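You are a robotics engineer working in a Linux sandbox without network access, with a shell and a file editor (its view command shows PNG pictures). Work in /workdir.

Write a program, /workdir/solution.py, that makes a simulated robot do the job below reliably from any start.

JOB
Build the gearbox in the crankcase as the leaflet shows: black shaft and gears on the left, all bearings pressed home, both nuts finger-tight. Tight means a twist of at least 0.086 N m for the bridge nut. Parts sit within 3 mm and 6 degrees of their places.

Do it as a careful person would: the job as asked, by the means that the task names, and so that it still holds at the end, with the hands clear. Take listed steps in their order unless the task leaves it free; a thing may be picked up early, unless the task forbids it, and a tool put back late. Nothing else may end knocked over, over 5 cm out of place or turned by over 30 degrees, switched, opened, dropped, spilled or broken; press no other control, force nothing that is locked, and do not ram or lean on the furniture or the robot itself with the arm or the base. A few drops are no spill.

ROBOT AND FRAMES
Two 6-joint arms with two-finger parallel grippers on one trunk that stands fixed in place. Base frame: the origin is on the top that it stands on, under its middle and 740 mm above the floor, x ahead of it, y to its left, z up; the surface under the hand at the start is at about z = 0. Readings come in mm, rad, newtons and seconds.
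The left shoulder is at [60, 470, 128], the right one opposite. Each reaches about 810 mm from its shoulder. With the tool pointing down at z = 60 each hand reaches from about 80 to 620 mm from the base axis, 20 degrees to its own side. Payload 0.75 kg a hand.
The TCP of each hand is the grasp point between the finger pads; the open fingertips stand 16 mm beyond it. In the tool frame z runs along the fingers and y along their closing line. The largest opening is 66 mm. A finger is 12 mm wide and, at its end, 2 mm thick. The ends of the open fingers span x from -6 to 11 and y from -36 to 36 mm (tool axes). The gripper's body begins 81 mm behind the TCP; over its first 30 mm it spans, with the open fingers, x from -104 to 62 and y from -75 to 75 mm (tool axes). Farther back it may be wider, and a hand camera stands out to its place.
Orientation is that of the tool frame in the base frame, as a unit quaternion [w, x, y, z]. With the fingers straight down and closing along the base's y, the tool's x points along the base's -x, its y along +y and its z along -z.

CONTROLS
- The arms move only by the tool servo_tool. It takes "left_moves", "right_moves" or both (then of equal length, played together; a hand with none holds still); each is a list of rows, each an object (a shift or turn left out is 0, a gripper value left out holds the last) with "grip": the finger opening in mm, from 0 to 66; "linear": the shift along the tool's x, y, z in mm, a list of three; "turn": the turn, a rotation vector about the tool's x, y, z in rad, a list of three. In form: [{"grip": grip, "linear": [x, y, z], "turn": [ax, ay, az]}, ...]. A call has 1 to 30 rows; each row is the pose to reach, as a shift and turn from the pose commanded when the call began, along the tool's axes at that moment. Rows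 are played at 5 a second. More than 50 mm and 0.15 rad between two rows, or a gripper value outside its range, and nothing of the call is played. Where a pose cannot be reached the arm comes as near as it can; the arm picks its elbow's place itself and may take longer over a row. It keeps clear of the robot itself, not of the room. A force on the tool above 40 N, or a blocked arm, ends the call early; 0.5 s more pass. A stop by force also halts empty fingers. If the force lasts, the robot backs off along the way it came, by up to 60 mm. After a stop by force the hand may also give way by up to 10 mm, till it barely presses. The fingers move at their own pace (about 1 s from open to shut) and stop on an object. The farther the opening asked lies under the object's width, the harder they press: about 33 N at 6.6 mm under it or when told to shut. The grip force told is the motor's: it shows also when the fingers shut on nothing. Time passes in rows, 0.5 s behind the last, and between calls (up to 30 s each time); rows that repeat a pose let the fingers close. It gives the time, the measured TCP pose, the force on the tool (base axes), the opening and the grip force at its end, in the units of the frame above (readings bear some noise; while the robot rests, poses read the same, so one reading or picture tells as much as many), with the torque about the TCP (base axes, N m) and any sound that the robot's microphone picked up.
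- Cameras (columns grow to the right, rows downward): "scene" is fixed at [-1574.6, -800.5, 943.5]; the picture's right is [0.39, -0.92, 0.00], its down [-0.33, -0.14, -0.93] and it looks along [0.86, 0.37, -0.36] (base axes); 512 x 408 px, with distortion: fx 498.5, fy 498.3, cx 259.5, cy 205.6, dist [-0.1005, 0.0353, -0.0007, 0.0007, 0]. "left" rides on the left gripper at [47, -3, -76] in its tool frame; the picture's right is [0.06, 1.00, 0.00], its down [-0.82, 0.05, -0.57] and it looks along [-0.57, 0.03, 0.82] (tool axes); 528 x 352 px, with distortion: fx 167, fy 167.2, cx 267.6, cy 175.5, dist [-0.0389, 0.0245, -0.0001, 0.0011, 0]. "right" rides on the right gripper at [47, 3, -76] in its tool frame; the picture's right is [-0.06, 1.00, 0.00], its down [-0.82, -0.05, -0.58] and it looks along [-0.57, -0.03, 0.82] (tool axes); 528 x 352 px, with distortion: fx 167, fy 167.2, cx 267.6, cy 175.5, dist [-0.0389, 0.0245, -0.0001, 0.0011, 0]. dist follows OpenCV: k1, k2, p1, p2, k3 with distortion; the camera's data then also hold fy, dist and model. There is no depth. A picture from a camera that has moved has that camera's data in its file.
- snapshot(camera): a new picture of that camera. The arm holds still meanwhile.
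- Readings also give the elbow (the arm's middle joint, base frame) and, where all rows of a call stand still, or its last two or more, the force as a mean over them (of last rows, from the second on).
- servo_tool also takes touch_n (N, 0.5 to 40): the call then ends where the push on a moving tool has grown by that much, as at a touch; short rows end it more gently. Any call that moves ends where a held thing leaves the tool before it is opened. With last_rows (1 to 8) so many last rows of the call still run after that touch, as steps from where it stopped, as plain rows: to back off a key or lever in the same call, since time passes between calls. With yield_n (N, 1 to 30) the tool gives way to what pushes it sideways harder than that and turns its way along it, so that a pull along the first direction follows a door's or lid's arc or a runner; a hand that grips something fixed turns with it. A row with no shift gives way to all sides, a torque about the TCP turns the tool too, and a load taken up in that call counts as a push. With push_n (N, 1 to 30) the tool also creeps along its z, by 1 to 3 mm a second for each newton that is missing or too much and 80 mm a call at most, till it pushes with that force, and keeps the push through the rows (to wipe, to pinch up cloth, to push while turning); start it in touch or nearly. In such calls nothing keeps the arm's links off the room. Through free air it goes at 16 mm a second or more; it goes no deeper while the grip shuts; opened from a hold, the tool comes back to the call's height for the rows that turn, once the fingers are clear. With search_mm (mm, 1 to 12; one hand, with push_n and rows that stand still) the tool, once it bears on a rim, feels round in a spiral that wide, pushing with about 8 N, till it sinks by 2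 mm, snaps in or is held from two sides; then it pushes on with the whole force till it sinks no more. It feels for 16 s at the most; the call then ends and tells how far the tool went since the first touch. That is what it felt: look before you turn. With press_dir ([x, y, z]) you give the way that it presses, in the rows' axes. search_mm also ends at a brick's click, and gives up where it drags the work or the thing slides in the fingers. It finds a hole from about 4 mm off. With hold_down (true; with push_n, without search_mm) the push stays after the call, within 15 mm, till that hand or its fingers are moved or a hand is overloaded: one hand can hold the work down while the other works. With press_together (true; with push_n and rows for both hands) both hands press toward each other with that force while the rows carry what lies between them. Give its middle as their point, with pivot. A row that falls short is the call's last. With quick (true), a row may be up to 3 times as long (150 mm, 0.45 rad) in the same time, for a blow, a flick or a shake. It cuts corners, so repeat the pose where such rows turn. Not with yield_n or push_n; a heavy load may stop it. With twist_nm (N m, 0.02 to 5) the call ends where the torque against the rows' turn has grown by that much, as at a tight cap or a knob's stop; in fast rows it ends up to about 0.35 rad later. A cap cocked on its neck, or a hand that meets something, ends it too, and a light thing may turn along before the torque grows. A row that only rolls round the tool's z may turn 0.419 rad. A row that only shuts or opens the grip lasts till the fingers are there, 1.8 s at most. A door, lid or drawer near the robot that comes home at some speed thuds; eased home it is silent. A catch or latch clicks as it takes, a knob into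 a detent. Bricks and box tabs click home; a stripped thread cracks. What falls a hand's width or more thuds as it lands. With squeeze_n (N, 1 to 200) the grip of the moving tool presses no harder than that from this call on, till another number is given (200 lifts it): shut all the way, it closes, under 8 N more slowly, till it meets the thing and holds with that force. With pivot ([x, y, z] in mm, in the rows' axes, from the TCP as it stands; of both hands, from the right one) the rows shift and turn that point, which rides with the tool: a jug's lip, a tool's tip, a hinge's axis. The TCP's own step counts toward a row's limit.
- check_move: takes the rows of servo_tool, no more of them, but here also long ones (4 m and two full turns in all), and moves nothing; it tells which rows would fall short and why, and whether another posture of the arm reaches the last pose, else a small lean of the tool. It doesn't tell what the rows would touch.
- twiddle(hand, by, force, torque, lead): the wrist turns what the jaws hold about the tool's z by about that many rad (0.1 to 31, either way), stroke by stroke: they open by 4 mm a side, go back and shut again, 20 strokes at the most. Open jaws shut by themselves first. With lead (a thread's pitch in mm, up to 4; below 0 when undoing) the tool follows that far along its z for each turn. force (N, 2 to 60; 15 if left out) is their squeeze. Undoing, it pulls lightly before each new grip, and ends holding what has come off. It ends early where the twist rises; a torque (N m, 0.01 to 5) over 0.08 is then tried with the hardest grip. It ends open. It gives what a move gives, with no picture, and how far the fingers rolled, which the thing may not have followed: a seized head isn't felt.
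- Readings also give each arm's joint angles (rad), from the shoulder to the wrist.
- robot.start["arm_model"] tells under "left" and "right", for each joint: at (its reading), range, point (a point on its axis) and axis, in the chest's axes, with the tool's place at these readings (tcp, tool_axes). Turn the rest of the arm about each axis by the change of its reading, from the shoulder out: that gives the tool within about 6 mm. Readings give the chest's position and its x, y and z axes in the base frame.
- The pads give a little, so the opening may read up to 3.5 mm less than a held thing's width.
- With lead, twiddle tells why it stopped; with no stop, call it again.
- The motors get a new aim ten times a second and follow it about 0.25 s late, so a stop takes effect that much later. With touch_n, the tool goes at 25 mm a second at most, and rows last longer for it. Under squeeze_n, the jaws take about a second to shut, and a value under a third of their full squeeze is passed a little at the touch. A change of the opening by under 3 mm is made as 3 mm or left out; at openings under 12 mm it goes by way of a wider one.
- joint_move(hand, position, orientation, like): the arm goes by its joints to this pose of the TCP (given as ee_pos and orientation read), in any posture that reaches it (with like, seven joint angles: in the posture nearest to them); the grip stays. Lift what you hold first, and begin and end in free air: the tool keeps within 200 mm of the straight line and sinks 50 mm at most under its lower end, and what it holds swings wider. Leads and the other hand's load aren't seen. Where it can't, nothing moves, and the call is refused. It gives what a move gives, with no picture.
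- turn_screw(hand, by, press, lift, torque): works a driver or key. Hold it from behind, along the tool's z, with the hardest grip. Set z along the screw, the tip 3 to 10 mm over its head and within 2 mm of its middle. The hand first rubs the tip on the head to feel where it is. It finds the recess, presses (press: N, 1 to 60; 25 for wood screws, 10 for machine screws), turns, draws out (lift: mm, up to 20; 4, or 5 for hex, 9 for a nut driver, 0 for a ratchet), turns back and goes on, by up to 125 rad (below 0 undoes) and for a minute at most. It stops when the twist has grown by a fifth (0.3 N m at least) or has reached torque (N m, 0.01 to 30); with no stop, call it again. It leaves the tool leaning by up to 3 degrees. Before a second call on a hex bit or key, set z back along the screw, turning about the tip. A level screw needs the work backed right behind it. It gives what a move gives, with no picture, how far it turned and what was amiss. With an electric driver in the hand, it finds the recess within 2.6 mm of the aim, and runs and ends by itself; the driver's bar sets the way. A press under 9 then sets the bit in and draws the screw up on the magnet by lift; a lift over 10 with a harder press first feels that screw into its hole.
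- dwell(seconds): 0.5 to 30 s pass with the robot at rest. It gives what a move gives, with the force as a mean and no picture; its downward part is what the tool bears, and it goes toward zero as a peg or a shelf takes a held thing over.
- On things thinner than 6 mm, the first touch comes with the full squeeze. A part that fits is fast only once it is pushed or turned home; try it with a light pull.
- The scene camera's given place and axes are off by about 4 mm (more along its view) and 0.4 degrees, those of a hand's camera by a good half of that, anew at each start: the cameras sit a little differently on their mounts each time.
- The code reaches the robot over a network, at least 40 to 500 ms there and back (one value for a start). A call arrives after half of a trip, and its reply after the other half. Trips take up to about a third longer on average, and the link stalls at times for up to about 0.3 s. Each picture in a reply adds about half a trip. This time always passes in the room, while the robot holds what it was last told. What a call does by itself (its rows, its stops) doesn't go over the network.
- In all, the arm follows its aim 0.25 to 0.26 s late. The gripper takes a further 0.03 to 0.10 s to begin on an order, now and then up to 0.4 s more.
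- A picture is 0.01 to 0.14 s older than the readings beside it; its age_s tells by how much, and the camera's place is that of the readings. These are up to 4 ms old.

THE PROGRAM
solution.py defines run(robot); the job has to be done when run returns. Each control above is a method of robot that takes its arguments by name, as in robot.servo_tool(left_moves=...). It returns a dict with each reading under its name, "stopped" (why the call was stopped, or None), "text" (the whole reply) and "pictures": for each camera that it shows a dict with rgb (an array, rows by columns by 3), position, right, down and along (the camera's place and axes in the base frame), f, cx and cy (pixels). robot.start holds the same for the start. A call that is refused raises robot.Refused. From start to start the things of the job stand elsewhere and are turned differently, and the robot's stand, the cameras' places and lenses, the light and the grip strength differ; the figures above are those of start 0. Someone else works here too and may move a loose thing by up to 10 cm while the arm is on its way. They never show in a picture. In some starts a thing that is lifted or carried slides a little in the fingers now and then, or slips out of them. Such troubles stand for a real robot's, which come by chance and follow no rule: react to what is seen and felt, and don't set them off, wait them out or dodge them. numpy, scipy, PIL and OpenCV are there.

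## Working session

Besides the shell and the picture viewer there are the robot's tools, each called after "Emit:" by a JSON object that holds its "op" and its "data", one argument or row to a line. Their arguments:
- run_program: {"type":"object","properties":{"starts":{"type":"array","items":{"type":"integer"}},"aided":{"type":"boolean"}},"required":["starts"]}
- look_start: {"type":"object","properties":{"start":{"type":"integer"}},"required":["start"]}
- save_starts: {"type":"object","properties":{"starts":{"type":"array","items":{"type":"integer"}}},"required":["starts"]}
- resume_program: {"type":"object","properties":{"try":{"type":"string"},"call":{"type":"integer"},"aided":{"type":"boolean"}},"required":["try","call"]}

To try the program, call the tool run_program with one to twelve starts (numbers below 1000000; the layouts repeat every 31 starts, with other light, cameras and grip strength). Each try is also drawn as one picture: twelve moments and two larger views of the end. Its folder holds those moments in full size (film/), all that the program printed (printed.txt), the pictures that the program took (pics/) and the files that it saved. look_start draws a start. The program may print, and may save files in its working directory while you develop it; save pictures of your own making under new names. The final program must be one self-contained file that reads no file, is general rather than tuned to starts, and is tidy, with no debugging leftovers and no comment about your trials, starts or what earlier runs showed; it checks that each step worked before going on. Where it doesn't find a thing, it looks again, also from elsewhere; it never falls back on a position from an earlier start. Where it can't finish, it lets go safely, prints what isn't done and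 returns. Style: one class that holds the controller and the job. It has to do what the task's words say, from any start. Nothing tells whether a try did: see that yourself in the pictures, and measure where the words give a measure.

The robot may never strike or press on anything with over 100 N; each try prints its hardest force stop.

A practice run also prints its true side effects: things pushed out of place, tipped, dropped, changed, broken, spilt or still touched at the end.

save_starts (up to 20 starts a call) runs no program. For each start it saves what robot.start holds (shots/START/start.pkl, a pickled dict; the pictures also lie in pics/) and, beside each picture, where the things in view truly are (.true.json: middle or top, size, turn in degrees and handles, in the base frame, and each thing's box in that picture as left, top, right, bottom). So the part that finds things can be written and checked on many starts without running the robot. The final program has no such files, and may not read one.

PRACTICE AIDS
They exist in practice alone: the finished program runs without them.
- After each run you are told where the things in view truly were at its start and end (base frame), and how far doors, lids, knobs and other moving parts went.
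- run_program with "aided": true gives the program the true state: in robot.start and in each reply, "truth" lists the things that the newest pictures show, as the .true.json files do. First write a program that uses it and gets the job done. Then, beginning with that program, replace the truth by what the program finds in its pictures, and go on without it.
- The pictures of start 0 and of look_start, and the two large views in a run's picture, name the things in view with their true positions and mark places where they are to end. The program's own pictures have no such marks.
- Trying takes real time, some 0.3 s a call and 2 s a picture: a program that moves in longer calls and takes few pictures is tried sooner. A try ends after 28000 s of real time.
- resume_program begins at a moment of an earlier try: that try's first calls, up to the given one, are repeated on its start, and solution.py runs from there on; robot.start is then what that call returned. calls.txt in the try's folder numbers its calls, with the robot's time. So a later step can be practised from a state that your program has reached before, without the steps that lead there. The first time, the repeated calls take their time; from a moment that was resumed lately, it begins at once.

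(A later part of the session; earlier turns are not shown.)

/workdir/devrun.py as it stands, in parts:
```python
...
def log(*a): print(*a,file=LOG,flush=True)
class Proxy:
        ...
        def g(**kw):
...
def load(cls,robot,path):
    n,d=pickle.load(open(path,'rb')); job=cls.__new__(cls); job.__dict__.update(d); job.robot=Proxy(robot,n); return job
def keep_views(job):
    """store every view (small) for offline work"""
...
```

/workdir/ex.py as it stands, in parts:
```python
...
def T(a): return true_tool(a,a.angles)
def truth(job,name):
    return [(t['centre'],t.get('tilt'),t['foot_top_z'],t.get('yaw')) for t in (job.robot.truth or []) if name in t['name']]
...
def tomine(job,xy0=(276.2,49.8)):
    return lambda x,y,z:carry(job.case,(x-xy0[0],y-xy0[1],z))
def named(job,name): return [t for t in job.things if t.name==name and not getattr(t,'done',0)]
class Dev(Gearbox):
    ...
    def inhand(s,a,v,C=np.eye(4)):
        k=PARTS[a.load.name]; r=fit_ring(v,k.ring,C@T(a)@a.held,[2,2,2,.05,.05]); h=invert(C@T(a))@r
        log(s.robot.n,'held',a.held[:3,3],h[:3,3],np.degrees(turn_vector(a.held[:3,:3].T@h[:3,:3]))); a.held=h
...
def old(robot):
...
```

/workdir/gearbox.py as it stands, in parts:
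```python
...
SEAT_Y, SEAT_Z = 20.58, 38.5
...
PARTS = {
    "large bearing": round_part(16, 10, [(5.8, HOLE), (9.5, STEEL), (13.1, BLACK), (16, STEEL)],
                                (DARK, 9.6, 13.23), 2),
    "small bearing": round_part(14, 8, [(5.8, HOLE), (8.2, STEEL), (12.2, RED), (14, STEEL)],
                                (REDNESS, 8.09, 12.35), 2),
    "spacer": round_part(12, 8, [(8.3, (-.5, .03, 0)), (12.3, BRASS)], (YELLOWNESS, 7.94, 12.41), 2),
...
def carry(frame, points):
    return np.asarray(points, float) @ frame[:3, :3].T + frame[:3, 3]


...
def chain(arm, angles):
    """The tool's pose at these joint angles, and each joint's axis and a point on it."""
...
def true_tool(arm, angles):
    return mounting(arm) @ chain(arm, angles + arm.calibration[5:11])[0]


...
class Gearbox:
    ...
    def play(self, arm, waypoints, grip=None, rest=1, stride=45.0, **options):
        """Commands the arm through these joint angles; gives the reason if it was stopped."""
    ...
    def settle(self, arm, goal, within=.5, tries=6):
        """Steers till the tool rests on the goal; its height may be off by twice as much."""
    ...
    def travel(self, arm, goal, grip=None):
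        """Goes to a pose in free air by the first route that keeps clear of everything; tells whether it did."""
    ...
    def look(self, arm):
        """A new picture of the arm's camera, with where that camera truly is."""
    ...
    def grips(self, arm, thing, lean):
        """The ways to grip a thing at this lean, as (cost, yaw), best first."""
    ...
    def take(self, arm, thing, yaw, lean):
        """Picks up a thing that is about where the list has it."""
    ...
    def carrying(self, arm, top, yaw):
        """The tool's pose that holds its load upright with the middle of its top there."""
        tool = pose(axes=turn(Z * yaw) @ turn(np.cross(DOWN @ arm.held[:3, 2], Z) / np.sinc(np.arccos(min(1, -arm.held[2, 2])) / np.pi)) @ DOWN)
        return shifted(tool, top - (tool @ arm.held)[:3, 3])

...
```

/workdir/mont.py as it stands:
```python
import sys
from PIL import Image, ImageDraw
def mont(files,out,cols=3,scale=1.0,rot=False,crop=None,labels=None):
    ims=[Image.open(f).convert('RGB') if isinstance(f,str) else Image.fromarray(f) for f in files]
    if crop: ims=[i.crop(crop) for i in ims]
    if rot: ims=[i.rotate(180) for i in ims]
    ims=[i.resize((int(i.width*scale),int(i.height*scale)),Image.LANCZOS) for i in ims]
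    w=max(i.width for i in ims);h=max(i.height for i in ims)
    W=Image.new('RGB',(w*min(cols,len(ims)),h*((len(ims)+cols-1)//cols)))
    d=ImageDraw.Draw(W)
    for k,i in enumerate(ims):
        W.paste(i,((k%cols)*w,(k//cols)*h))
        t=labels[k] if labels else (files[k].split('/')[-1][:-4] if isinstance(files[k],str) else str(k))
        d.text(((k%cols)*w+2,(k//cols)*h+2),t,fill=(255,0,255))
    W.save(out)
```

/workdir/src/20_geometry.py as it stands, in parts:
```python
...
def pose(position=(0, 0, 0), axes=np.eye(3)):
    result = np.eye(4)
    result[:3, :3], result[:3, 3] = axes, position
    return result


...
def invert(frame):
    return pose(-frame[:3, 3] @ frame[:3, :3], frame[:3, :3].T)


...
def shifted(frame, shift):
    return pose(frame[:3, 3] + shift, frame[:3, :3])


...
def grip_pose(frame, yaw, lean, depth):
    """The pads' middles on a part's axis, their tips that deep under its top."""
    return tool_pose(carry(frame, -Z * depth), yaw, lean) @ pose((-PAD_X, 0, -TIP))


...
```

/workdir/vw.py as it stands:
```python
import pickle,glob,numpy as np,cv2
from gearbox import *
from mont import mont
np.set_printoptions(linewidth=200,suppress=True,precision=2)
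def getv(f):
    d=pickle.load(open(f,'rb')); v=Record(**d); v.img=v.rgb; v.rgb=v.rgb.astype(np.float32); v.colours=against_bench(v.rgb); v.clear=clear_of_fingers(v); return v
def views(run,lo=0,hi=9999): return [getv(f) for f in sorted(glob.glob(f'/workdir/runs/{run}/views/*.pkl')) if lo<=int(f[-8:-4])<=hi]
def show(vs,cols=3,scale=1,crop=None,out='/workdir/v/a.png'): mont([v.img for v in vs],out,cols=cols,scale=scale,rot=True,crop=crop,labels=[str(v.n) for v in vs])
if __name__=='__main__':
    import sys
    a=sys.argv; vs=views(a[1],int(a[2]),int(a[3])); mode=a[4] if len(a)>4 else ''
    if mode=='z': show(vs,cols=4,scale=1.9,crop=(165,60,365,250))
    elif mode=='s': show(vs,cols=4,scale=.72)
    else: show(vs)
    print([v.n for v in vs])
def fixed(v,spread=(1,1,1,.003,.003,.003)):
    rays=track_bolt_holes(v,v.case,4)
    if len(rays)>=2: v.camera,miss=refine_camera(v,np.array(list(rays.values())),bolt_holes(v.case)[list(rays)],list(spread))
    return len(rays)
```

Emit:
{"op": "resume_program", "data": {
  "try": "008_start10",
  "call": 68,
  "aided": true
}}

```text
start 10: the program crashed; ended at 184 s after 9 calls; force stops 0; side effects: none; picture: runs/019_start10/film.png
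truly, at the start (base frame, mm): main shaft middle [354.0, 311.0, 42.0], turned 119.0 degrees; output shaft middle [412.0, 221.0, 56.0], turned -92.0 degrees; white ringed silver gear middle [219.0, -167.0, 6.0], turned -88.0 degrees; red ringed black gear middle [204.0, 312.0, 6.0], turned 91.0 degrees; red ringed silver gear middle [401.0, -78.0, 6.0], turned -102.0 degrees; yellow ringed black gear middle [131.0, 308.0, 6.0], turned 60.0 degrees; yellow ringed silver gear middle [86.0, -167.0, 6.0], turned -108.0 degrees; blue ringed black gear middle [135.0, 206.0, 6.0], turned -47.0 degrees; blue ringed silver gear middle [147.0, -255.0, 6.0], turned -17.0 degrees; brass spacer middle [420.0, 367.0, 4.0], turned 89.0 degrees; brass spacer middle [208.0, 503.0, 4.0], turned 165.0 degrees; bearing bridge middle [541.0, -202.0, 5.0], turned 165.0 degrees; front sprocket middle [368.0, -415.0, 6.0], turned -142.0 degrees; large bearing middle [345.0, 212.0, 5.0], turned -71.0 degrees; large bearing middle [256.0, 221.0, 5.0], turned 83.0 degrees; small bearing middle [292.0, 371.0, 4.0], turned -73.0 degrees
truly, at the end (base frame, mm): main shaft middle [354.0, 311.0, 42.0], turned 119.0 degrees; output shaft middle [412.0, 221.0, 56.0], turned -92.0 degrees; white ringed silver gear middle [219.0, -167.0, 6.0], turned -88.0 degrees; red ringed black gear middle [204.0, 312.0, 6.0], turned 91.0 degrees; red ringed silver gear middle [401.0, -78.0, 6.0], turned -102.0 degrees; yellow ringed black gear middle [131.0, 308.0, 6.0], turned 60.0 degrees; yellow ringed silver gear middle [86.0, -167.0, 6.0], turned -108.0 degrees; blue ringed black gear middle [135.0, 206.0, 6.0], turned -47.0 degrees; blue ringed silver gear middle [147.0, -255.0, 6.0], turned -17.0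 degrees; brass spacer middle [420.0, 367.0, 4.0], turned 89.0 degrees; brass spacer middle [208.0, 503.0, 4.0], turned 165.0 degrees; bearing bridge middle [541.0, -202.0, 5.0], turned 165.0 degrees; front sprocket middle [368.0, -415.0, 6.0], turned -142.0 degrees; large bearing middle [347.0, 224.0, 16.0], turned -22.0 degrees; large bearing middle [256.0, 221.0, 5.0], turned 83.0 degrees; small bearing middle [292.0, 371.0, 4.0], turned -73.0 degrees
Traceback (most recent call last):
  File "solution.py", line 10, in run
    v,C=job.sight_site(L); job.inhand(L,v,C); log('fix',carry(C,seat)-seat)
                           ~~~~~~~~~~^^^^^^^
  File "/workdir/ex.py", line 24, in inhand
    k=PARTS[a.load.name]; r=fit_ring(v,k.ring,C@T(a)@a.held,[2,2,2,.05,.05]); h=invert(C@T(a))@r
                                                                                ~~~~~~~~~~~~~~^~
ValueError: matmul: Input operand 1 does not have enough dimensions (has 0, gufunc core with signature (n?,k),(k,m?)->(n?,m?) requires 1)
```

```bash
cd /workdir; cat runs/019_start10/log.txt; grep -v "^right\|^chest\|^head\|elbow\|allow\|orient" runs/019_start10/texts.txt | tail -60; python3 vw.py 019_start10 0 999
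```

```text
[(np.float64(1.8024058228653914), np.float64(5.759586531581287)), (np.float64(1.9544261299731878), np.float64(0.0)), (np.float64(2.057272914994891), np.float64(6.021385919380436))]
70 located large bearing [ 0.6 -0.3 -0.1]
76 STOPPED servo_tool stopped in row 6 (left hand): the held thing left the tool; the commanded pose is now the measured one
left_mean force: [0.49, -0.24, 2.48]
left_torque: [0.06, 0.15, 0.04]
left_gripper_width: 44.0
left_grasp_force: 0.1
left_joint angles: [0.775, 0.145, 0.0, 2.002, -0.073, 0.815, 0.276]
### 70 snapshot {'camera': 'left'} 
 taken
### 71 servo_tool {'left_moves': 3} 
 t: 174.4
left_ee_pos: [344.3, 202.5, 31.5]
left_wrist_force: [0.1, 0.6, 2.9]
left_torque: [0.12, 0.12, 0.01]
left_gripper_width: 44.0
left_grasp_force: 0.0
left_joint angles: [0.78, 0.19, 0.0, 2.04, -0.077, 0.719, 0.291]
### 72 servo_tool {'left_moves': 3} 
 t: 175.8
left_ee_pos: [343.9, 203.4, 21.1]
left_wrist_force: [-0.1, 0.0, 2.2]
left_torque: [0.03, 0.01, 0.01]
left_gripper_width: 44.0
left_grasp_force: 0.0
left_joint angles: [0.773, 0.209, 0.0, 2.054, -0.058, 0.688, 0.267]
### 73 servo_tool {'left_moves': 3} 
 t: 177.2
left_ee_pos: [343.9, 202.9, 22.5]
left_wrist_force: [0.5, -0.4, -5.1]
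left_torque: [-0.12, -0.06, -0.01]
left_gripper_width: 44.0
left_grasp_force: 0.1
left_joint angles: [0.773, 0.209, 0.0, 2.051, -0.058, 0.693, 0.269]
### 74 servo_tool {'left_moves': 4} 
 t: 179.4
left_ee_pos: [343.9, 202.4, 23.6]
left_wrist_force: [1.1, -0.8, -0.3]
left_mean force: [1.11, -0.83, -0.85]
left_torque: [-0.03, -0.05, 0.02]
left_gripper_width: 30.8
left_grasp_force: 32.8
left_joint angles: [0.775, 0.206, 0.0, 2.051, -0.059, 0.693, 0.269]
### 75 servo_tool {'left_moves': 5} 
 t: 181.2
left_ee_pos: [344.4, 203.6, 58.2]
left_wrist_force: [0.8, -0.4, -4.3]
left_torque: [-0.08, -0.1, -0.01]
left_gripper_width: 30.8
left_grasp_force: 33.1
left_joint angles: [0.775, 0.136, 0.0, 2.011, -0.058, 0.803, 0.262]
### 76 servo_tool {'left_moves': 14} 
 t: 183.8
left_ee_pos: [341.4, 192.0, 177.4]
left_wrist_force: [1.8, -3.4, 1.2]
left_torque: [0.16, 0.11, -0.03]
left_gripper_width: 0.0
left_grasp_force: 24.3
left_joint angles: [0.799, 0.007, 0.0, 1.745, -0.044, 1.194, 0.22]
heard: thud
stopped in row 6 (left hand): the held thing left the tool; the commanded pose is now the measured one
### 77 snapshot {'camera': 'left'} 
 taken
[70, 77]
```

View /workdir/v/a.png

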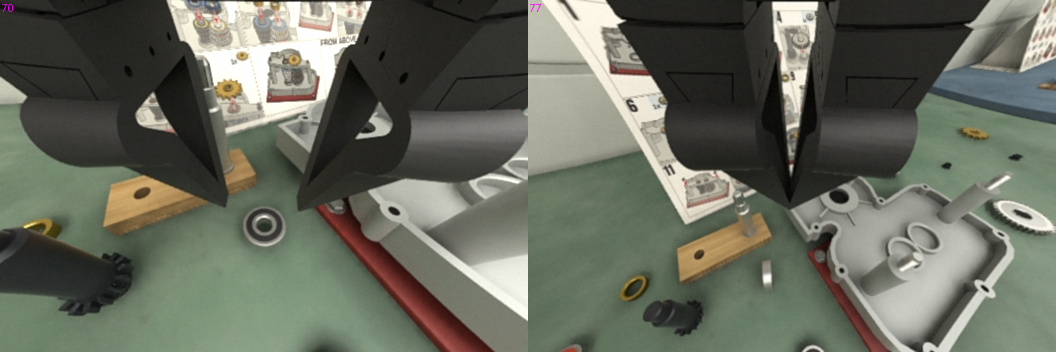

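```bash
cd /workdir; grep -c "left the tool" runs/*/texts.txt; python3 - <<'E'
import pickle,sys
sys.path.insert(0,'/workdir')
from gearbox import *
np.set_printoptions(precision=1,suppress=True)
n,d=pickle.load(open('runs/008_start10/state_0068.pkl','rb')); L=d['arms'][0]
for q in ([0.773, 0.209, 2.054, -0.058, 0.688, 0.267],[0.773, 0.209, 2.051, -0.058, 0.693, 0.269],[0.775, 0.206, 2.051, -0.059, 0.693, 0.269]):
    q=np.array(q); print(chain(L,q)[0][:3,3],carry(true_tool(L,q),(3,0,16)))
E
grep -v "^right\|^chest\|^head\|elbow\|allow\|orient\|torque\|force\|joint" runs/018_start10/texts.txt | tail -62 | tr '\n' ' ' | sed 's/###/\n/g'
```

```text
runs/008_start10/texts.txt:0
runs/008_start14/texts.txt:0
runs/009_start10/texts.txt:0
runs/010_start10/texts.txt:0
runs/011_start10/texts.txt:0
runs/012_start10/texts.txt:0
runs/013_start10/texts.txt:0
runs/014_start10/texts.txt:0
runs/015_start10/texts.txt:0
runs/016_start10/texts.txt:0
runs/017_start10/texts.txt:0
runs/018_start10/texts.txt:1
runs/019_start10/texts.txt:1
[343.9 203.3  21.7] [341.8 217.7   3.9]
[344.1 203.2  22.3] [341.9 217.6   4.5]
[343.9 202.5  23.5] [341.7 216.9   5.6]
 t: 284.9 left_ee_pos: [254.7, 207.9, 28.2] left_gripper_width: 30.8 
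 144 servo_tool {'left_moves': 3}   t: 286.5 left_ee_pos: [254.6, 207.9, 27.4] left_gripper_width: 43.7 
 145 servo_tool {'left_moves': 4}   t: 288.1 left_ee_pos: [256.5, 208.6, 68.0] left_gripper_width: 43.7 
 146 snapshot {'camera': 'left'}   taken 
 147 servo_tool {'left_moves': 5}   t: 290.5 left_ee_pos: [254.2, 212.2, 170.6] left_gripper_width: 43.7 
 148 servo_tool {'left_moves': 6}   t: 292.6 left_ee_pos: [253.7, 207.7, 58.4] left_gripper_width: 43.7 
 149 snapshot {'camera': 'left'}   taken 
 150 servo_tool {'left_moves': 3}   t: 294.4 left_ee_pos: [255.5, 206.8, 29.5] left_gripper_width: 43.7 
 151 servo_tool {'left_moves': 3}   t: 295.9 left_ee_pos: [256.1, 210.0, 30.7] left_gripper_width: 43.7 
 152 servo_tool {'left_moves': 3}   t: 297.3 left_ee_pos: [255.1, 207.5, 30.2] left_gripper_width: 43.7 
 153 servo_tool {'left_moves': 3}   t: 298.7 left_ee_pos: [255.3, 206.4, 22.2] left_gripper_width: 43.7 
 154 servo_tool {'left_moves': 3}   t: 300.1 left_ee_pos: [255.3, 206.3, 22.1] left_gripper_width: 43.7 
 155 servo_tool {'left_moves': 3}   t: 301.5 left_ee_pos: [255.2, 206.4, 22.1] left_gripper_width: 43.7 
 156 servo_tool {'left_moves': 3}   t: 303.0 left_ee_pos: [255.1, 206.4, 22.1] left_gripper_width: 43.7 
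 157 servo_tool {'left_moves': 4}   t: 304.8 left_ee_pos: [254.2, 206.4, 22.3] left_gripper_width: 30.8 
 158 servo_tool {'left_moves': 6}   t: 307.1 left_ee_pos: [255.1, 212.2, 59.7] left_gripper_width: 0.0 stopped in row 6 (left hand): the held thing left the tool; the commanded pose is now the measured one 
 159 snapshot {'camera': 'left'}   taken 
```

```bash
cd /workdir; cat > solution.py <<'E'
import sys; sys.path.insert(0,'/workdir')
from ex import *
def run(robot):
    job=old(robot); keep_views(job); L,R=job.arms; lean=.15
    part=named(job,'large bearing')[0]; g=job.grips(L,part,lean); PARTS[part.name].depth=8.5
    for k in range(6):
        home=part.frame[:3,3].copy()
        job.take(L,part,g[0][1],lean); log(job.robot.n,'held',L.held[:3,3],L.width)
        seat=carry(job.case,(-.2,SEAT_Y,SEAT_Z)); yaw=-np.pi/2+.4
        v=job.look(L); job.inhand(L,v)
        if not job.travel(L,job.carrying(L,seat+Z*32,yaw)): break
        v=job.look(L); job.inhand(L,v)
        if not job.travel(L,job.carrying(L,home+Z*30,g[0][1])): break
        v=job.look(L); job.inhand(L,v)
        job.settle(L,job.carrying(L,home,g[0][1]),within=1); job.play(L,[],grip=44,rest=2); L.load=L.held=None
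        PARTS[part.name].depth-=1
E
```

```text
(no output)
```

Emit:
{"op": "resume_program", "data": {
  "try": "008_start10",
  "call": 68,
  "aided": true
}}

```text
start 10: the program ran to its end; ended at 234 s after 42 calls; force stops 0; side effects: none; picture: runs/020_start10/film.png
truly, at the start (base frame, mm): main shaft middle [354.0, 311.0, 42.0], turned 119.0 degrees; output shaft middle [412.0, 221.0, 56.0], turned -92.0 degrees; white ringed silver gear middle [219.0, -167.0, 6.0], turned -88.0 degrees; red ringed black gear middle [204.0, 312.0, 6.0], turned 91.0 degrees; red ringed silver gear middle [401.0, -78.0, 6.0], turned -102.0 degrees; yellow ringed black gear middle [131.0, 308.0, 6.0], turned 60.0 degrees; yellow ringed silver gear middle [86.0, -167.0, 6.0], turned -108.0 degrees; blue ringed black gear middle [135.0, 206.0, 6.0], turned -47.0 degrees; blue ringed silver gear middle [147.0, -255.0, 6.0], turned -17.0 degrees; brass spacer middle [420.0, 367.0, 4.0], turned 89.0 degrees; brass spacer middle [208.0, 503.0, 4.0], turned 165.0 degrees; bearing bridge middle [541.0, -202.0, 5.0], turned 165.0 degrees; front sprocket middle [368.0, -415.0, 6.0], turned -142.0 degrees; large bearing middle [345.0, 212.0, 5.0], turned -71.0 degrees; large bearing middle [256.0, 221.0, 5.0], turned 83.0 degrees; small bearing middle [292.0, 371.0, 4.0], turned -73.0 degrees
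truly, at the end (base frame, mm): main shaft middle [354.0, 311.0, 42.0], turned 119.0 degrees; white ringed silver gear middle [219.0, -167.0, 6.0], turned -88.0 degrees; red ringed black gear middle [204.0, 312.0, 6.0], turned 91.0 degrees; red ringed silver gear middle [401.0, -78.0, 6.0], turned -102.0 degrees; yellow ringed black gear middle [131.0, 308.0, 6.0], turned 60.0 degrees; yellow ringed silver gear middle [86.0, -167.0, 6.0], turned -108.0 degrees; blue ringed black gear middle [135.0, 206.0, 6.0], turned -47.0 degrees; blue ringed silver gear middle [147.0, -255.0, 6.0], turned -17.0 degrees; brass spacer middle [420.0, 367.0, 4.0], turned 89.0 degrees; brass spacer middle [208.0, 503.0, 4.0], turned 165.0 degrees; bearing bridge middle [541.0, -202.0, 5.0], turned 165.0 degrees; front sprocket middle [368.0, -415.0, 6.0], turned -142.0 degrees; large bearing middle [276.0, 71.0, 40.0], turned -102.0 degrees; large bearing middle [256.0, 221.0, 5.0], turned 83.0 degrees; small bearing middle [292.0, 371.0, 4.0], turned -73.0 degrees; bridge nut middle [337.0, -208.0, 5.0], turned -117.0 degrees
```

```bash
cd /workdir; cat runs/020_start10/log.txt; python3 vw.py 020_start10 0 999 z
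```

```text
70 located large bearing [ 0.6 -0.3 -0. ]
74 held [1.3 1.8 8.2] 30.6
75 held [1.3 1.8 8.2] [ 1.  -0.3  8.1] [-0.3 -0.2  0. ]
77 held [ 1.  -0.3  8.1] [ 1.  -0.3  8. ] [-0.1 -0.1 -0. ]
79 held [ 1.  -0.3  8. ] [ 1.  -0.3  8. ] [0.2 0.3 0. ]
84 located large bearing [-0.4  1.  -0. ]
91 held [3.7 0.3 8.5] 30.8
92 held [3.7 0.3 8.5] [ 2.9 -0.3  8.3] [-0.1  0.   0. ]
94 held [ 2.9 -0.3  8.3] [ 2.8 -0.3  8.5] [-0.6 -0.4  0. ]
96 held [ 2.8 -0.3  8.5] [ 2.9 -0.3  8.3] [ 0.1  0.4 -0. ]
100 located large bearing [ 0.8 -0.8 -0.1]
108 held [ 2.2  0.1 10. ] 30.8
109 held [ 2.2  0.1 10. ] [ 1.4 -0.3  9.5] [-0.2 -0.1  0. ]
110 STOPPED servo_tool stopped in row 9 (left hand): the held thing left the tool; the commanded pose is now the measured one
[70, 75, 77, 79, 84, 92, 94, 96, 100, 109]
```

```bash
cd /workdir; cat > solution.py <<'E'
import sys; sys.path.insert(0,'/workdir')
from ex import *
def run(robot):
    if abs(robot.start['truth'][0]['centre'][0]-354)>3 and not os.getcwd().endswith('10'):
        job=load(Dev,robot,'/workdir/runs/008_start14/state_0084.pkl'); job.things=job.parts; job.leaflet=487
        for p in job.things: p.frame=pose(p.top)
        for a in job.arms: a.load=None; a.parked=True
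        L,R=job.arms; keep_views(job); lean=.15
        part=named(job,'large bearing')[0]; g=job.grips(L,part,lean); PARTS[part.name].depth=5
        for k in range(10):
            home=part.frame[:3,3].copy()
            job.take(L,part,g[0][1],lean); log(job.robot.n,'held',L.held[:3,3],L.width)
            if not job.travel(L,job.carrying(L,np.array([300,300,170]),-1)): break
            if not job.travel(L,job.carrying(L,home+Z*30,g[0][1])): break
            v=job.look(L); job.inhand(L,v)
            job.settle(L,job.carrying(L,home,g[0][1]),within=1); job.play(L,[],grip=44,rest=2); L.load=L.held=None
        return
    job=old(robot); keep_views(job); L,R=job.arms; lean=.2
    part=named(job,'main shaft')[0]; k=PARTS[part.name]; k.depth=40;k.width=17; g=job.grips(L,part,lean); m=tomine(job)
    job.travel(L,shifted(grip_pose(part.frame,g[0][1],lean,0),Z*10),grip=40)
    job.take(L,part,g[0][1],lean)
    for k in range(24):
        job.look(L); t=truth(job,'main')
        if t: log(job.robot.n,job.robot.t,carry(invert(T(L)),m(*t[0][0])),t[0][1],L.width)
        if not job.travel(L,job.carrying(L,np.array([[300,400,150],[330,250,230]][k%2]),-1)): break
E
```

```text
(no output)
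```

Emit:
{"op": "resume_program", "data": {
  "try": "008_start10",
  "call": 68,
  "aided": true
}}

```text
start 10: the program ran to its end; ended at 263 s after 60 calls; force stops 0; side effects: gb main is still touched; picture: runs/021_start10/film.png
truly, at the start (base frame, mm): main shaft middle [354.0, 311.0, 42.0], turned 119.0 degrees; output shaft middle [412.0, 221.0, 56.0], turned -92.0 degrees; white ringed silver gear middle [219.0, -167.0, 6.0], turned -88.0 degrees; red ringed black gear middle [204.0, 312.0, 6.0], turned 91.0 degrees; red ringed silver gear middle [401.0, -78.0, 6.0], turned -102.0 degrees; yellow ringed black gear middle [131.0, 308.0, 6.0], turned 60.0 degrees; yellow ringed silver gear middle [86.0, -167.0, 6.0], turned -108.0 degrees; blue ringed black gear middle [135.0, 206.0, 6.0], turned -47.0 degrees; blue ringed silver gear middle [147.0, -255.0, 6.0], turned -17.0 degrees; brass spacer middle [420.0, 367.0, 4.0], turned 89.0 degrees; brass spacer middle [208.0, 503.0, 4.0], turned 165.0 degrees; bearing bridge middle [541.0, -202.0, 5.0], turned 165.0 degrees; front sprocket middle [368.0, -415.0, 6.0], turned -142.0 degrees; large bearing middle [345.0, 212.0, 5.0], turned -71.0 degrees; large bearing middle [256.0, 221.0, 5.0], turned 83.0 degrees; small bearing middle [292.0, 371.0, 4.0], turned -73.0 degrees
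truly, at the end (base frame, mm): main shaft middle [336.0, 244.0, 184.0], turned 77.0 degrees; output shaft middle [412.0, 221.0, 56.0], turned -92.0 degrees; white ringed silver gear middle [219.0, -167.0, 6.0], turned -88.0 degrees; red ringed black gear middle [204.0, 312.0, 6.0], turned 91.0 degrees; red ringed silver gear middle [401.0, -78.0, 6.0], turned -102.0 degrees; yellow ringed black gear middle [131.0, 308.0, 6.0], turned 60.0 degrees; yellow ringed silver gear middle [86.0, -167.0, 6.0], turned -108.0 degrees; blue ringed black gear middle [135.0, 206.0, 6.0], turned -47.0 degrees; blue ringed silver gear middle [147.0, -255.0, 6.0], turned -17.0 degrees; brass spacer middle [420.0, 367.0, 4.0], turned 89.0 degrees; brass spacer middle [208.0, 503.0, 4.0], turned 165.0 degrees; bearing bridge middle [541.0, -202.0, 5.0], turned 165.0 degrees; front sprocket middle [368.0, -415.0, 6.0], turned -142.0 degrees; large bearing middle [345.0, 212.0, 5.0], turned -71.0 degrees; large bearing middle [256.0, 221.0, 5.0], turned 83.0 degrees; small bearing middle [292.0, 371.0, 4.0], turned -73.0 degrees
```

Emit:
{"op": "resume_program", "data": {
  "try": "008_start14",
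  "call": 84,
  "aided": true
}}

```text
start 14: the program ran to its end; ended at 465 s after 148 calls; force stops 0; side effects: none; picture: runs/022_start14/film.png
truly, at the start (base frame, mm): main shaft middle [458.0, 136.0, 42.0], turned -152.0 degrees; output shaft middle [406.0, 35.0, 56.0], turned -90.0 degrees; white ringed silver gear middle [91.0, -311.0, 6.0], turned -103.0 degrees; red ringed black gear middle [244.0, 16.0, 6.0], turned -74.0 degrees; red ringed silver gear middle [297.0, -295.0, 6.0], turned 49.0 degrees; yellow ringed black gear middle [156.0, 198.0, 6.0], turned 27.0 degrees; yellow ringed silver gear middle [89.0, -182.0, 6.0], turned -163.0 degrees; blue ringed black gear middle [163.0, -2.0, 6.0], turned -61.0 degrees; blue ringed silver gear middle [190.0, -354.0, 6.0], turned 34.0 degrees; brass spacer middle [445.0, -29.0, 4.0], turned -43.0 degrees; bearing bridge middle [157.0, -640.0, 5.0], turned 161.0 degrees; front sprocket middle [407.0, -417.0, 6.0], turned -122.0 degrees; large bearing middle [333.0, -19.0, 5.0], turned -83.0 degrees; large bearing middle [283.0, 83.0, 5.0], turned 22.0 degrees; small bearing middle [313.0, 141.0, 4.0], turned -81.0 degrees; bridge nut middle [385.0, -333.0, 5.0], turned 109.0 degrees
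truly, at the end (base frame, mm): main shaft middle [458.0, 136.0, 42.0], turned -152.0 degrees; output shaft middle [406.0, 35.0, 56.0], turned -90.0 degrees; white ringed silver gear middle [91.0, -311.0, 6.0], turned -103.0 degrees; red ringed black gear middle [244.0, 16.0, 6.0], turned -74.0 degrees; red ringed silver gear middle [297.0, -295.0, 6.0], turned 49.0 degrees; yellow ringed black gear middle [156.0, 198.0, 6.0], turned 27.0 degrees; yellow ringed silver gear middle [89.0, -182.0, 6.0], turned -163.0 degrees; blue ringed black gear middle [163.0, -2.0, 6.0], turned -61.0 degrees; blue ringed silver gear middle [190.0, -354.0, 6.0], turned 34.0 degrees; brass spacer middle [445.0, -29.0, 4.0], turned -43.0 degrees; bearing bridge middle [157.0, -640.0, 5.0], turned 161.0 degrees; front sprocket middle [407.0, -417.0, 6.0], turned -122.0 degrees; large bearing middle [333.0, -19.0, 5.0], turned -83.0 degrees; large bearing middle [287.0, 84.0, 5.0], turned 23.0 degrees; small bearing middle [313.0, 141.0, 4.0], turned -81.0 degrees; bridge nut middle [385.0, -333.0, 5.0], turned 109.0 degrees
```

```bash
cd /workdir; cat runs/021_start10/log.txt runs/022_start14/log.txt; python3 vw.py 021_start10 0 90
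```

```text
81 188.1 [ 5.  -0.9 19.7] 1 16.2
83 191.4 [ 4.6 -1.1 19.5] 1 16.0
85 194.6 [ 4.6  0.  19.4] 1 16.0
87 197.8 [ 4.7 -0.7 19.5] 1 16.0
89 200.8 [ 4.6 -1.  19.3] 1 16.0
91 203.9 [ 5.2 -0.9 19.5] 1 16.0
93 207.0 [ 4.9 -0.  19.4] 1 16.0
95 210.1 [ 4.8 -0.2 19. ] 0 16.0
97 213.2 [ 4.5 -0.1 19.5] 1 16.0
99 216.4 [ 5.3 -0.7 19.2] 0 16.0
101 219.6 [ 4.5 -1.  18.8] 1 16.0
103 222.7 [ 5.2 -0.5 19.7] 1 16.0
105 225.9 [ 4.6 -1.2 19. ] 1 16.0
107 229.0 [ 5.4 -0.3 19.4] 1 16.0
109 232.1 [ 4.6 -0.2 19. ] 1 16.0
111 235.2 [ 5.2 -0.2 19.7] 1 16.0
113 238.4 [ 4.8 -0.7 19. ] 1 16.0
115 241.5 [ 4.8 -0.8 19.4] 1 16.0
117 244.6 [ 4.9 -0.1 19.3] 1 16.0
119 247.7 [ 4.9 -1.1 19.2] 1 16.0
121 250.8 [ 5.1 -0.5 19.6] 1 16.0
123 253.9 [ 5.3 -1.  19.5] 1 16.0
125 257.0 [ 4.8 -0.2 19.7] 1 16.0
127 260.2 [ 5.2 -0.3 19. ] 1 16.0
86 located large bearing [ 0.9 -0.3 -0. ]
91 held [ 2.  -0.  10.3] 30.7
94 held [ 2.  -0.  10.3] [ 1.3  0.5 10.1] [0.  0.1 0. ]
99 located large bearing [-0.  0. -0.]
104 held [ 2.2  0.1 10.2] 30.7
107 held [ 2.2  0.1 10.2] [1.8 0.4 9.8] [0.2 0.2 0. ]
112 located large bearing [ 1.1  0.2 -0. ]
117 held [ 2.4  0.4 10.3] 30.7
120 held [ 2.4  0.4 10.3] [1.7 0.4 9.9] [0.1 0.4 0. ]
128 located large bearing [-1.6 -0.8  0. ]
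134 held [1.6 0.6 9.8] 30.7
137 held [1.6 0.6 9.8] [1.  0.5 9.5] [-0.1  0.2 -0. ]
144 located large bearing [2.6 1.4 0. ]
150 held [ 2.3 -0.5 10.7] 30.7
153 held [ 2.3 -0.5 10.7] [ 1.7  0.4 10.5] [ 0.1 -0.1  0. ]
157 located large bearing [-2.  -1.3 -0. ]
165 held [ 2.3  1.2 11.4] 30.7
168 held [ 2.3  1.2 11.4] [ 1.8  0.4 11. ] [ 0.2  0.2 -0. ]
173 located large bearing [ 2.6  1.6 -0. ]
177 held [ 2.1  0.1 10.5] 30.7
180 held [ 2.1  0.1 10.5] [ 1.3  0.5 10.2] [ 0.4  0.2 -0. ]
184 located large bearing [-1.4 -0.6 -0. ]
190 held [ 2.2  1.8 10.8] 30.7
193 held [ 2.2  1.8 10.8] [ 1.7  0.4 10.5] [ 0.2  0.1 -0. ]
197 located large bearing [ 1.5  0.2 -0. ]
206 held [ 3.1 -1.5 11.7] 30.7
209 held [ 3.1 -1.5 11.7] [ 2.4  0.4 11.3] [ 0.  -0.1 -0. ]
214 located large bearing [-0.3  0.  -0. ]
222 held [ 3.1  0.1 11.7] 30.7
225 held [ 3.1  0.1 11.7] [ 1.9  0.5 11.3] [ 0.2  0.2 -0. ]
[71, 81, 83, 85, 87, 89]
```

```bash
cd /workdir; grep -v "^right\|^chest\|^head\|elbow\|allow\|orient\|torque\|joint\|mean" runs/020_start10/texts.txt | tr '\n' ' ' | sed 's/###/\n/g; s/left_//g' | grep -v snapshot| tail -32; cat runs/020_start10/calls.txt | tail -3; ls runs/020_start10/film
```

```text
 69 servo_tool {'moves': 13}   t: 172.4 ee_pos: [345.7, 205.0, 53.5] wrist_force: [1.3, -0.6, 2.0] gripper_width: 44.0 grasp_force: 0.1 
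 71 servo_tool {'moves': 3}   t: 174.3 ee_pos: [344.8, 202.3, 31.3] wrist_force: [-0.2, 0.5, 2.9] gripper_width: 44.0 grasp_force: 0.0 
 72 servo_tool {'moves': 3}   t: 175.8 ee_pos: [344.2, 203.4, 19.7] wrist_force: [-1.3, 0.1, 11.0] gripper_width: 44.0 grasp_force: 0.0 
 73 servo_tool {'moves': 4}   t: 177.8 ee_pos: [342.9, 201.3, 20.0] wrist_force: [-2.2, 1.0, 3.7] gripper_width: 30.6 grasp_force: 33.1 
 74 servo_tool {'moves': 6}   t: 179.8 ee_pos: [342.9, 203.3, 53.3] wrist_force: [0.5, -1.0, -5.0] gripper_width: 30.6 grasp_force: 33.1 
 76 servo_tool {'moves': 9}   t: 182.9 ee_pos: [270.8, 59.3, 79.9] wrist_force: [-1.7, 4.9, -0.7] gripper_width: 30.6 grasp_force: 33.7 
 78 servo_tool {'moves': 13}   t: 186.9 ee_pos: [345.4, 205.3, 49.9] wrist_force: [4.7, -3.9, -0.9] gripper_width: 30.6 grasp_force: 33.0 
 80 servo_tool {'moves': 3}   t: 188.8 ee_pos: [342.6, 202.4, 20.1] wrist_force: [0.3, -0.6, 2.9] gripper_width: 30.6 grasp_force: 32.7 
 81 servo_tool {'moves': 3}   t: 190.3 ee_pos: [343.7, 204.0, 20.1] wrist_force: [-3.8, 2.7, -0.3] gripper_width: 30.6 grasp_force: 32.8 
 82 servo_tool {'moves': 3}   t: 191.9 ee_pos: [345.2, 206.3, 20.0] wrist_force: [-1.4, 3.0, 0.7] gripper_width: 43.5 grasp_force: 0.1 
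 83 servo_tool {'moves': 5}   t: 193.8 ee_pos: [343.8, 202.8, 54.1] wrist_force: [0.8, 1.1, -4.3] gripper_width: 43.5 grasp_force: 0.1 
 85 servo_tool {'moves': 3}   t: 195.7 ee_pos: [344.6, 204.1, 33.3] wrist_force: [0.6, -1.2, 2.1] gripper_width: 43.5 grasp_force: 0.1 
 86 servo_tool {'moves': 3}   t: 197.1 ee_pos: [344.7, 204.2, 20.1] wrist_force: [0.5, -0.6, 2.3] gripper_width: 43.5 grasp_force: 0.0 
 87 servo_tool {'moves': 3}   t: 198.6 ee_pos: [343.5, 201.6, 21.4] wrist_force: [3.3, -3.4, -1.8] gripper_width: 43.5 grasp_force: 0.1 
 88 servo_tool {'moves': 3}   t: 200.0 ee_pos: [343.2, 204.2, 20.1] wrist_force: [-0.6, -0.6, 1.7] gripper_width: 43.5 grasp_force: 0.0 
 89 servo_tool {'moves': 3}   t: 201.4 ee_pos: [344.4, 203.3, 20.5] wrist_force: [-3.3, 3.3, 1.3] gripper_width: 43.5 grasp_force: 0.0 
 90 servo_tool {'moves': 4}   t: 203.4 ee_pos: [345.4, 202.5, 20.6] wrist_force: [-4.1, 3.5, 0.7] gripper_width: 30.8 grasp_force: 33.3 
 91 servo_tool {'moves': 5}   t: 205.2 ee_pos: [345.2, 203.0, 52.8] wrist_force: [0.8, 0.2, -4.8] gripper_width: 30.8 grasp_force: 33.1 
 93 servo_tool {'moves': 9}   t: 208.3 ee_pos: [275.5, 57.3, 83.5] wrist_force: [-2.0, 6.1, -2.0] gripper_width: 30.8 grasp_force: 32.8 
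 95 servo_tool {'moves': 13}   t: 212.2 ee_pos: [343.5, 204.7, 49.9] wrist_force: [3.8, -3.9, -2.6] gripper_width: 30.8 grasp_force: 32.7 
 97 servo_tool {'moves': 3}   t: 214.1 ee_pos: [346.0, 201.9, 20.2] wrist_force: [0.0, 0.0, 5.9] gripper_width: 30.8 grasp_force: 33.1 
 98 servo_tool {'moves': 3}   t: 215.8 ee_pos: [346.5, 203.1, 20.0] wrist_force: [1.1, -0.2, 8.3] gripper_width: 43.4 grasp_force: 0.1 
 99 servo_tool {'moves': 5}   t: 217.7 ee_pos: [343.9, 204.0, 54.7] wrist_force: [1.2, -0.6, -3.6] gripper_width: 43.7 grasp_force: 0.1 
 101 servo_tool {'moves': 3}   t: 219.6 ee_pos: [346.4, 203.4, 33.4] wrist_force: [0.5, -1.3, 2.8] gripper_width: 43.7 grasp_force: 0.1 
 102 servo_tool {'moves': 3}   t: 221.0 ee_pos: [345.0, 204.6, 30.6] wrist_force: [-3.6, 2.8, 0.5] gripper_width: 43.7 grasp_force: 0.1 
 103 servo_tool {'moves': 3}   t: 222.4 ee_pos: [345.0, 202.5, 31.8] wrist_force: [0.3, 0.9, -2.0] gripper_width: 43.7 grasp_force: 0.0 
 104 servo_tool {'moves': 3}   t: 223.8 ee_pos: [345.2, 203.4, 21.8] wrist_force: [0.1, -1.3, 1.4] gripper_width: 43.7 grasp_force: 0.1 
 105 servo_tool {'moves': 3}   t: 225.2 ee_pos: [344.3, 202.4, 20.2] wrist_force: [-4.0, 3.7, -0.1] gripper_width: 43.7 grasp_force: 0.1 
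 106 servo_tool {'moves': 3}   t: 226.7 ee_pos: [344.6, 202.8, 21.4] wrist_force: [1.7, -1.2, -3.0] gripper_width: 43.7 grasp_force: 0.1 
 107 servo_tool {'moves': 4}   t: 228.5 ee_pos: [344.9, 202.7, 21.8] wrist_force: [2.2, -1.9, -0.4] gripper_width: 30.8 grasp_force: 33.1 
 108 servo_tool {'moves': 5}   t: 230.3 ee_pos: [344.8, 204.6, 55.1] wrist_force: [0.7, -0.8, -3.7] gripper_width: 30.8 grasp_force: 33.5 
 110 servo_tool {'moves': 9}   t: 233.8 ee_pos: [272.0, 58.9, 83.7] wrist_force: [-1.5, 0.8, -1.0] gripper_width: 0.0 grasp_force: 23.3 stopped in row 9 (left hand): the held thing left the tool; the commanded pose is now the measured one 
108 230.3 s servo_tool
109 230.7 s snapshot
110 233.8 s servo_tool
00_164s.png
01_174s.png
02_174s.png
03_187s.png
04_197s.png
05_197s.png
06_208s.png
07_208s.png
08_220s.png
09_234s.png
10_234s.png
11_234s.png
```

View /workdir/runs/020_start10/film.png

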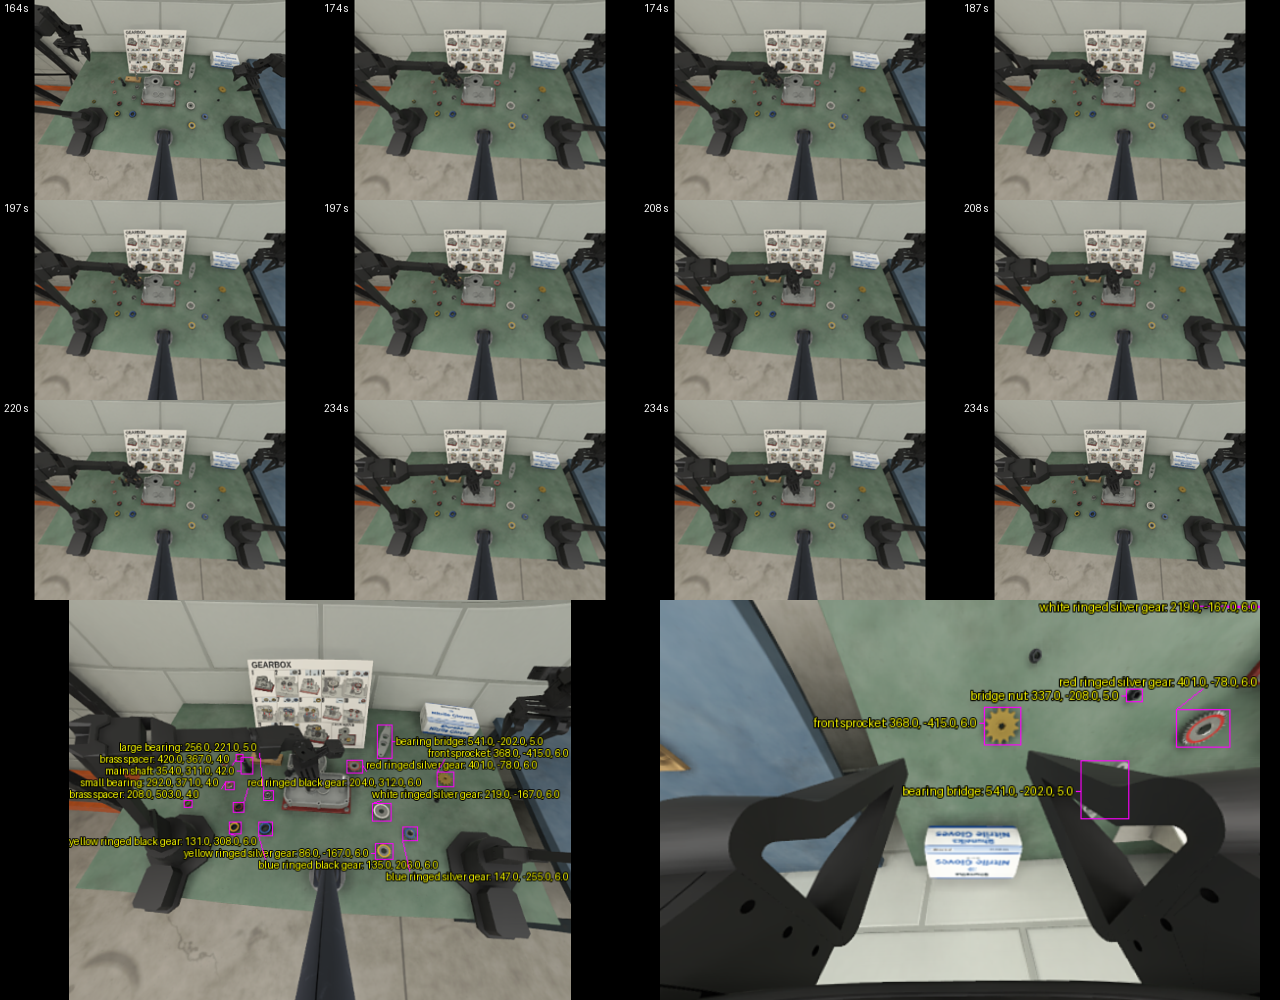

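```bash
cd /workdir
python3 - <<'E'
import sys; sys.path.insert(0,'/workdir')
from vw import *
vs=views('021_start10',0,85)+views('019_start10',0,70)
show(vs,cols=2,scale=1.5)
E
```

```text
(no output)
```

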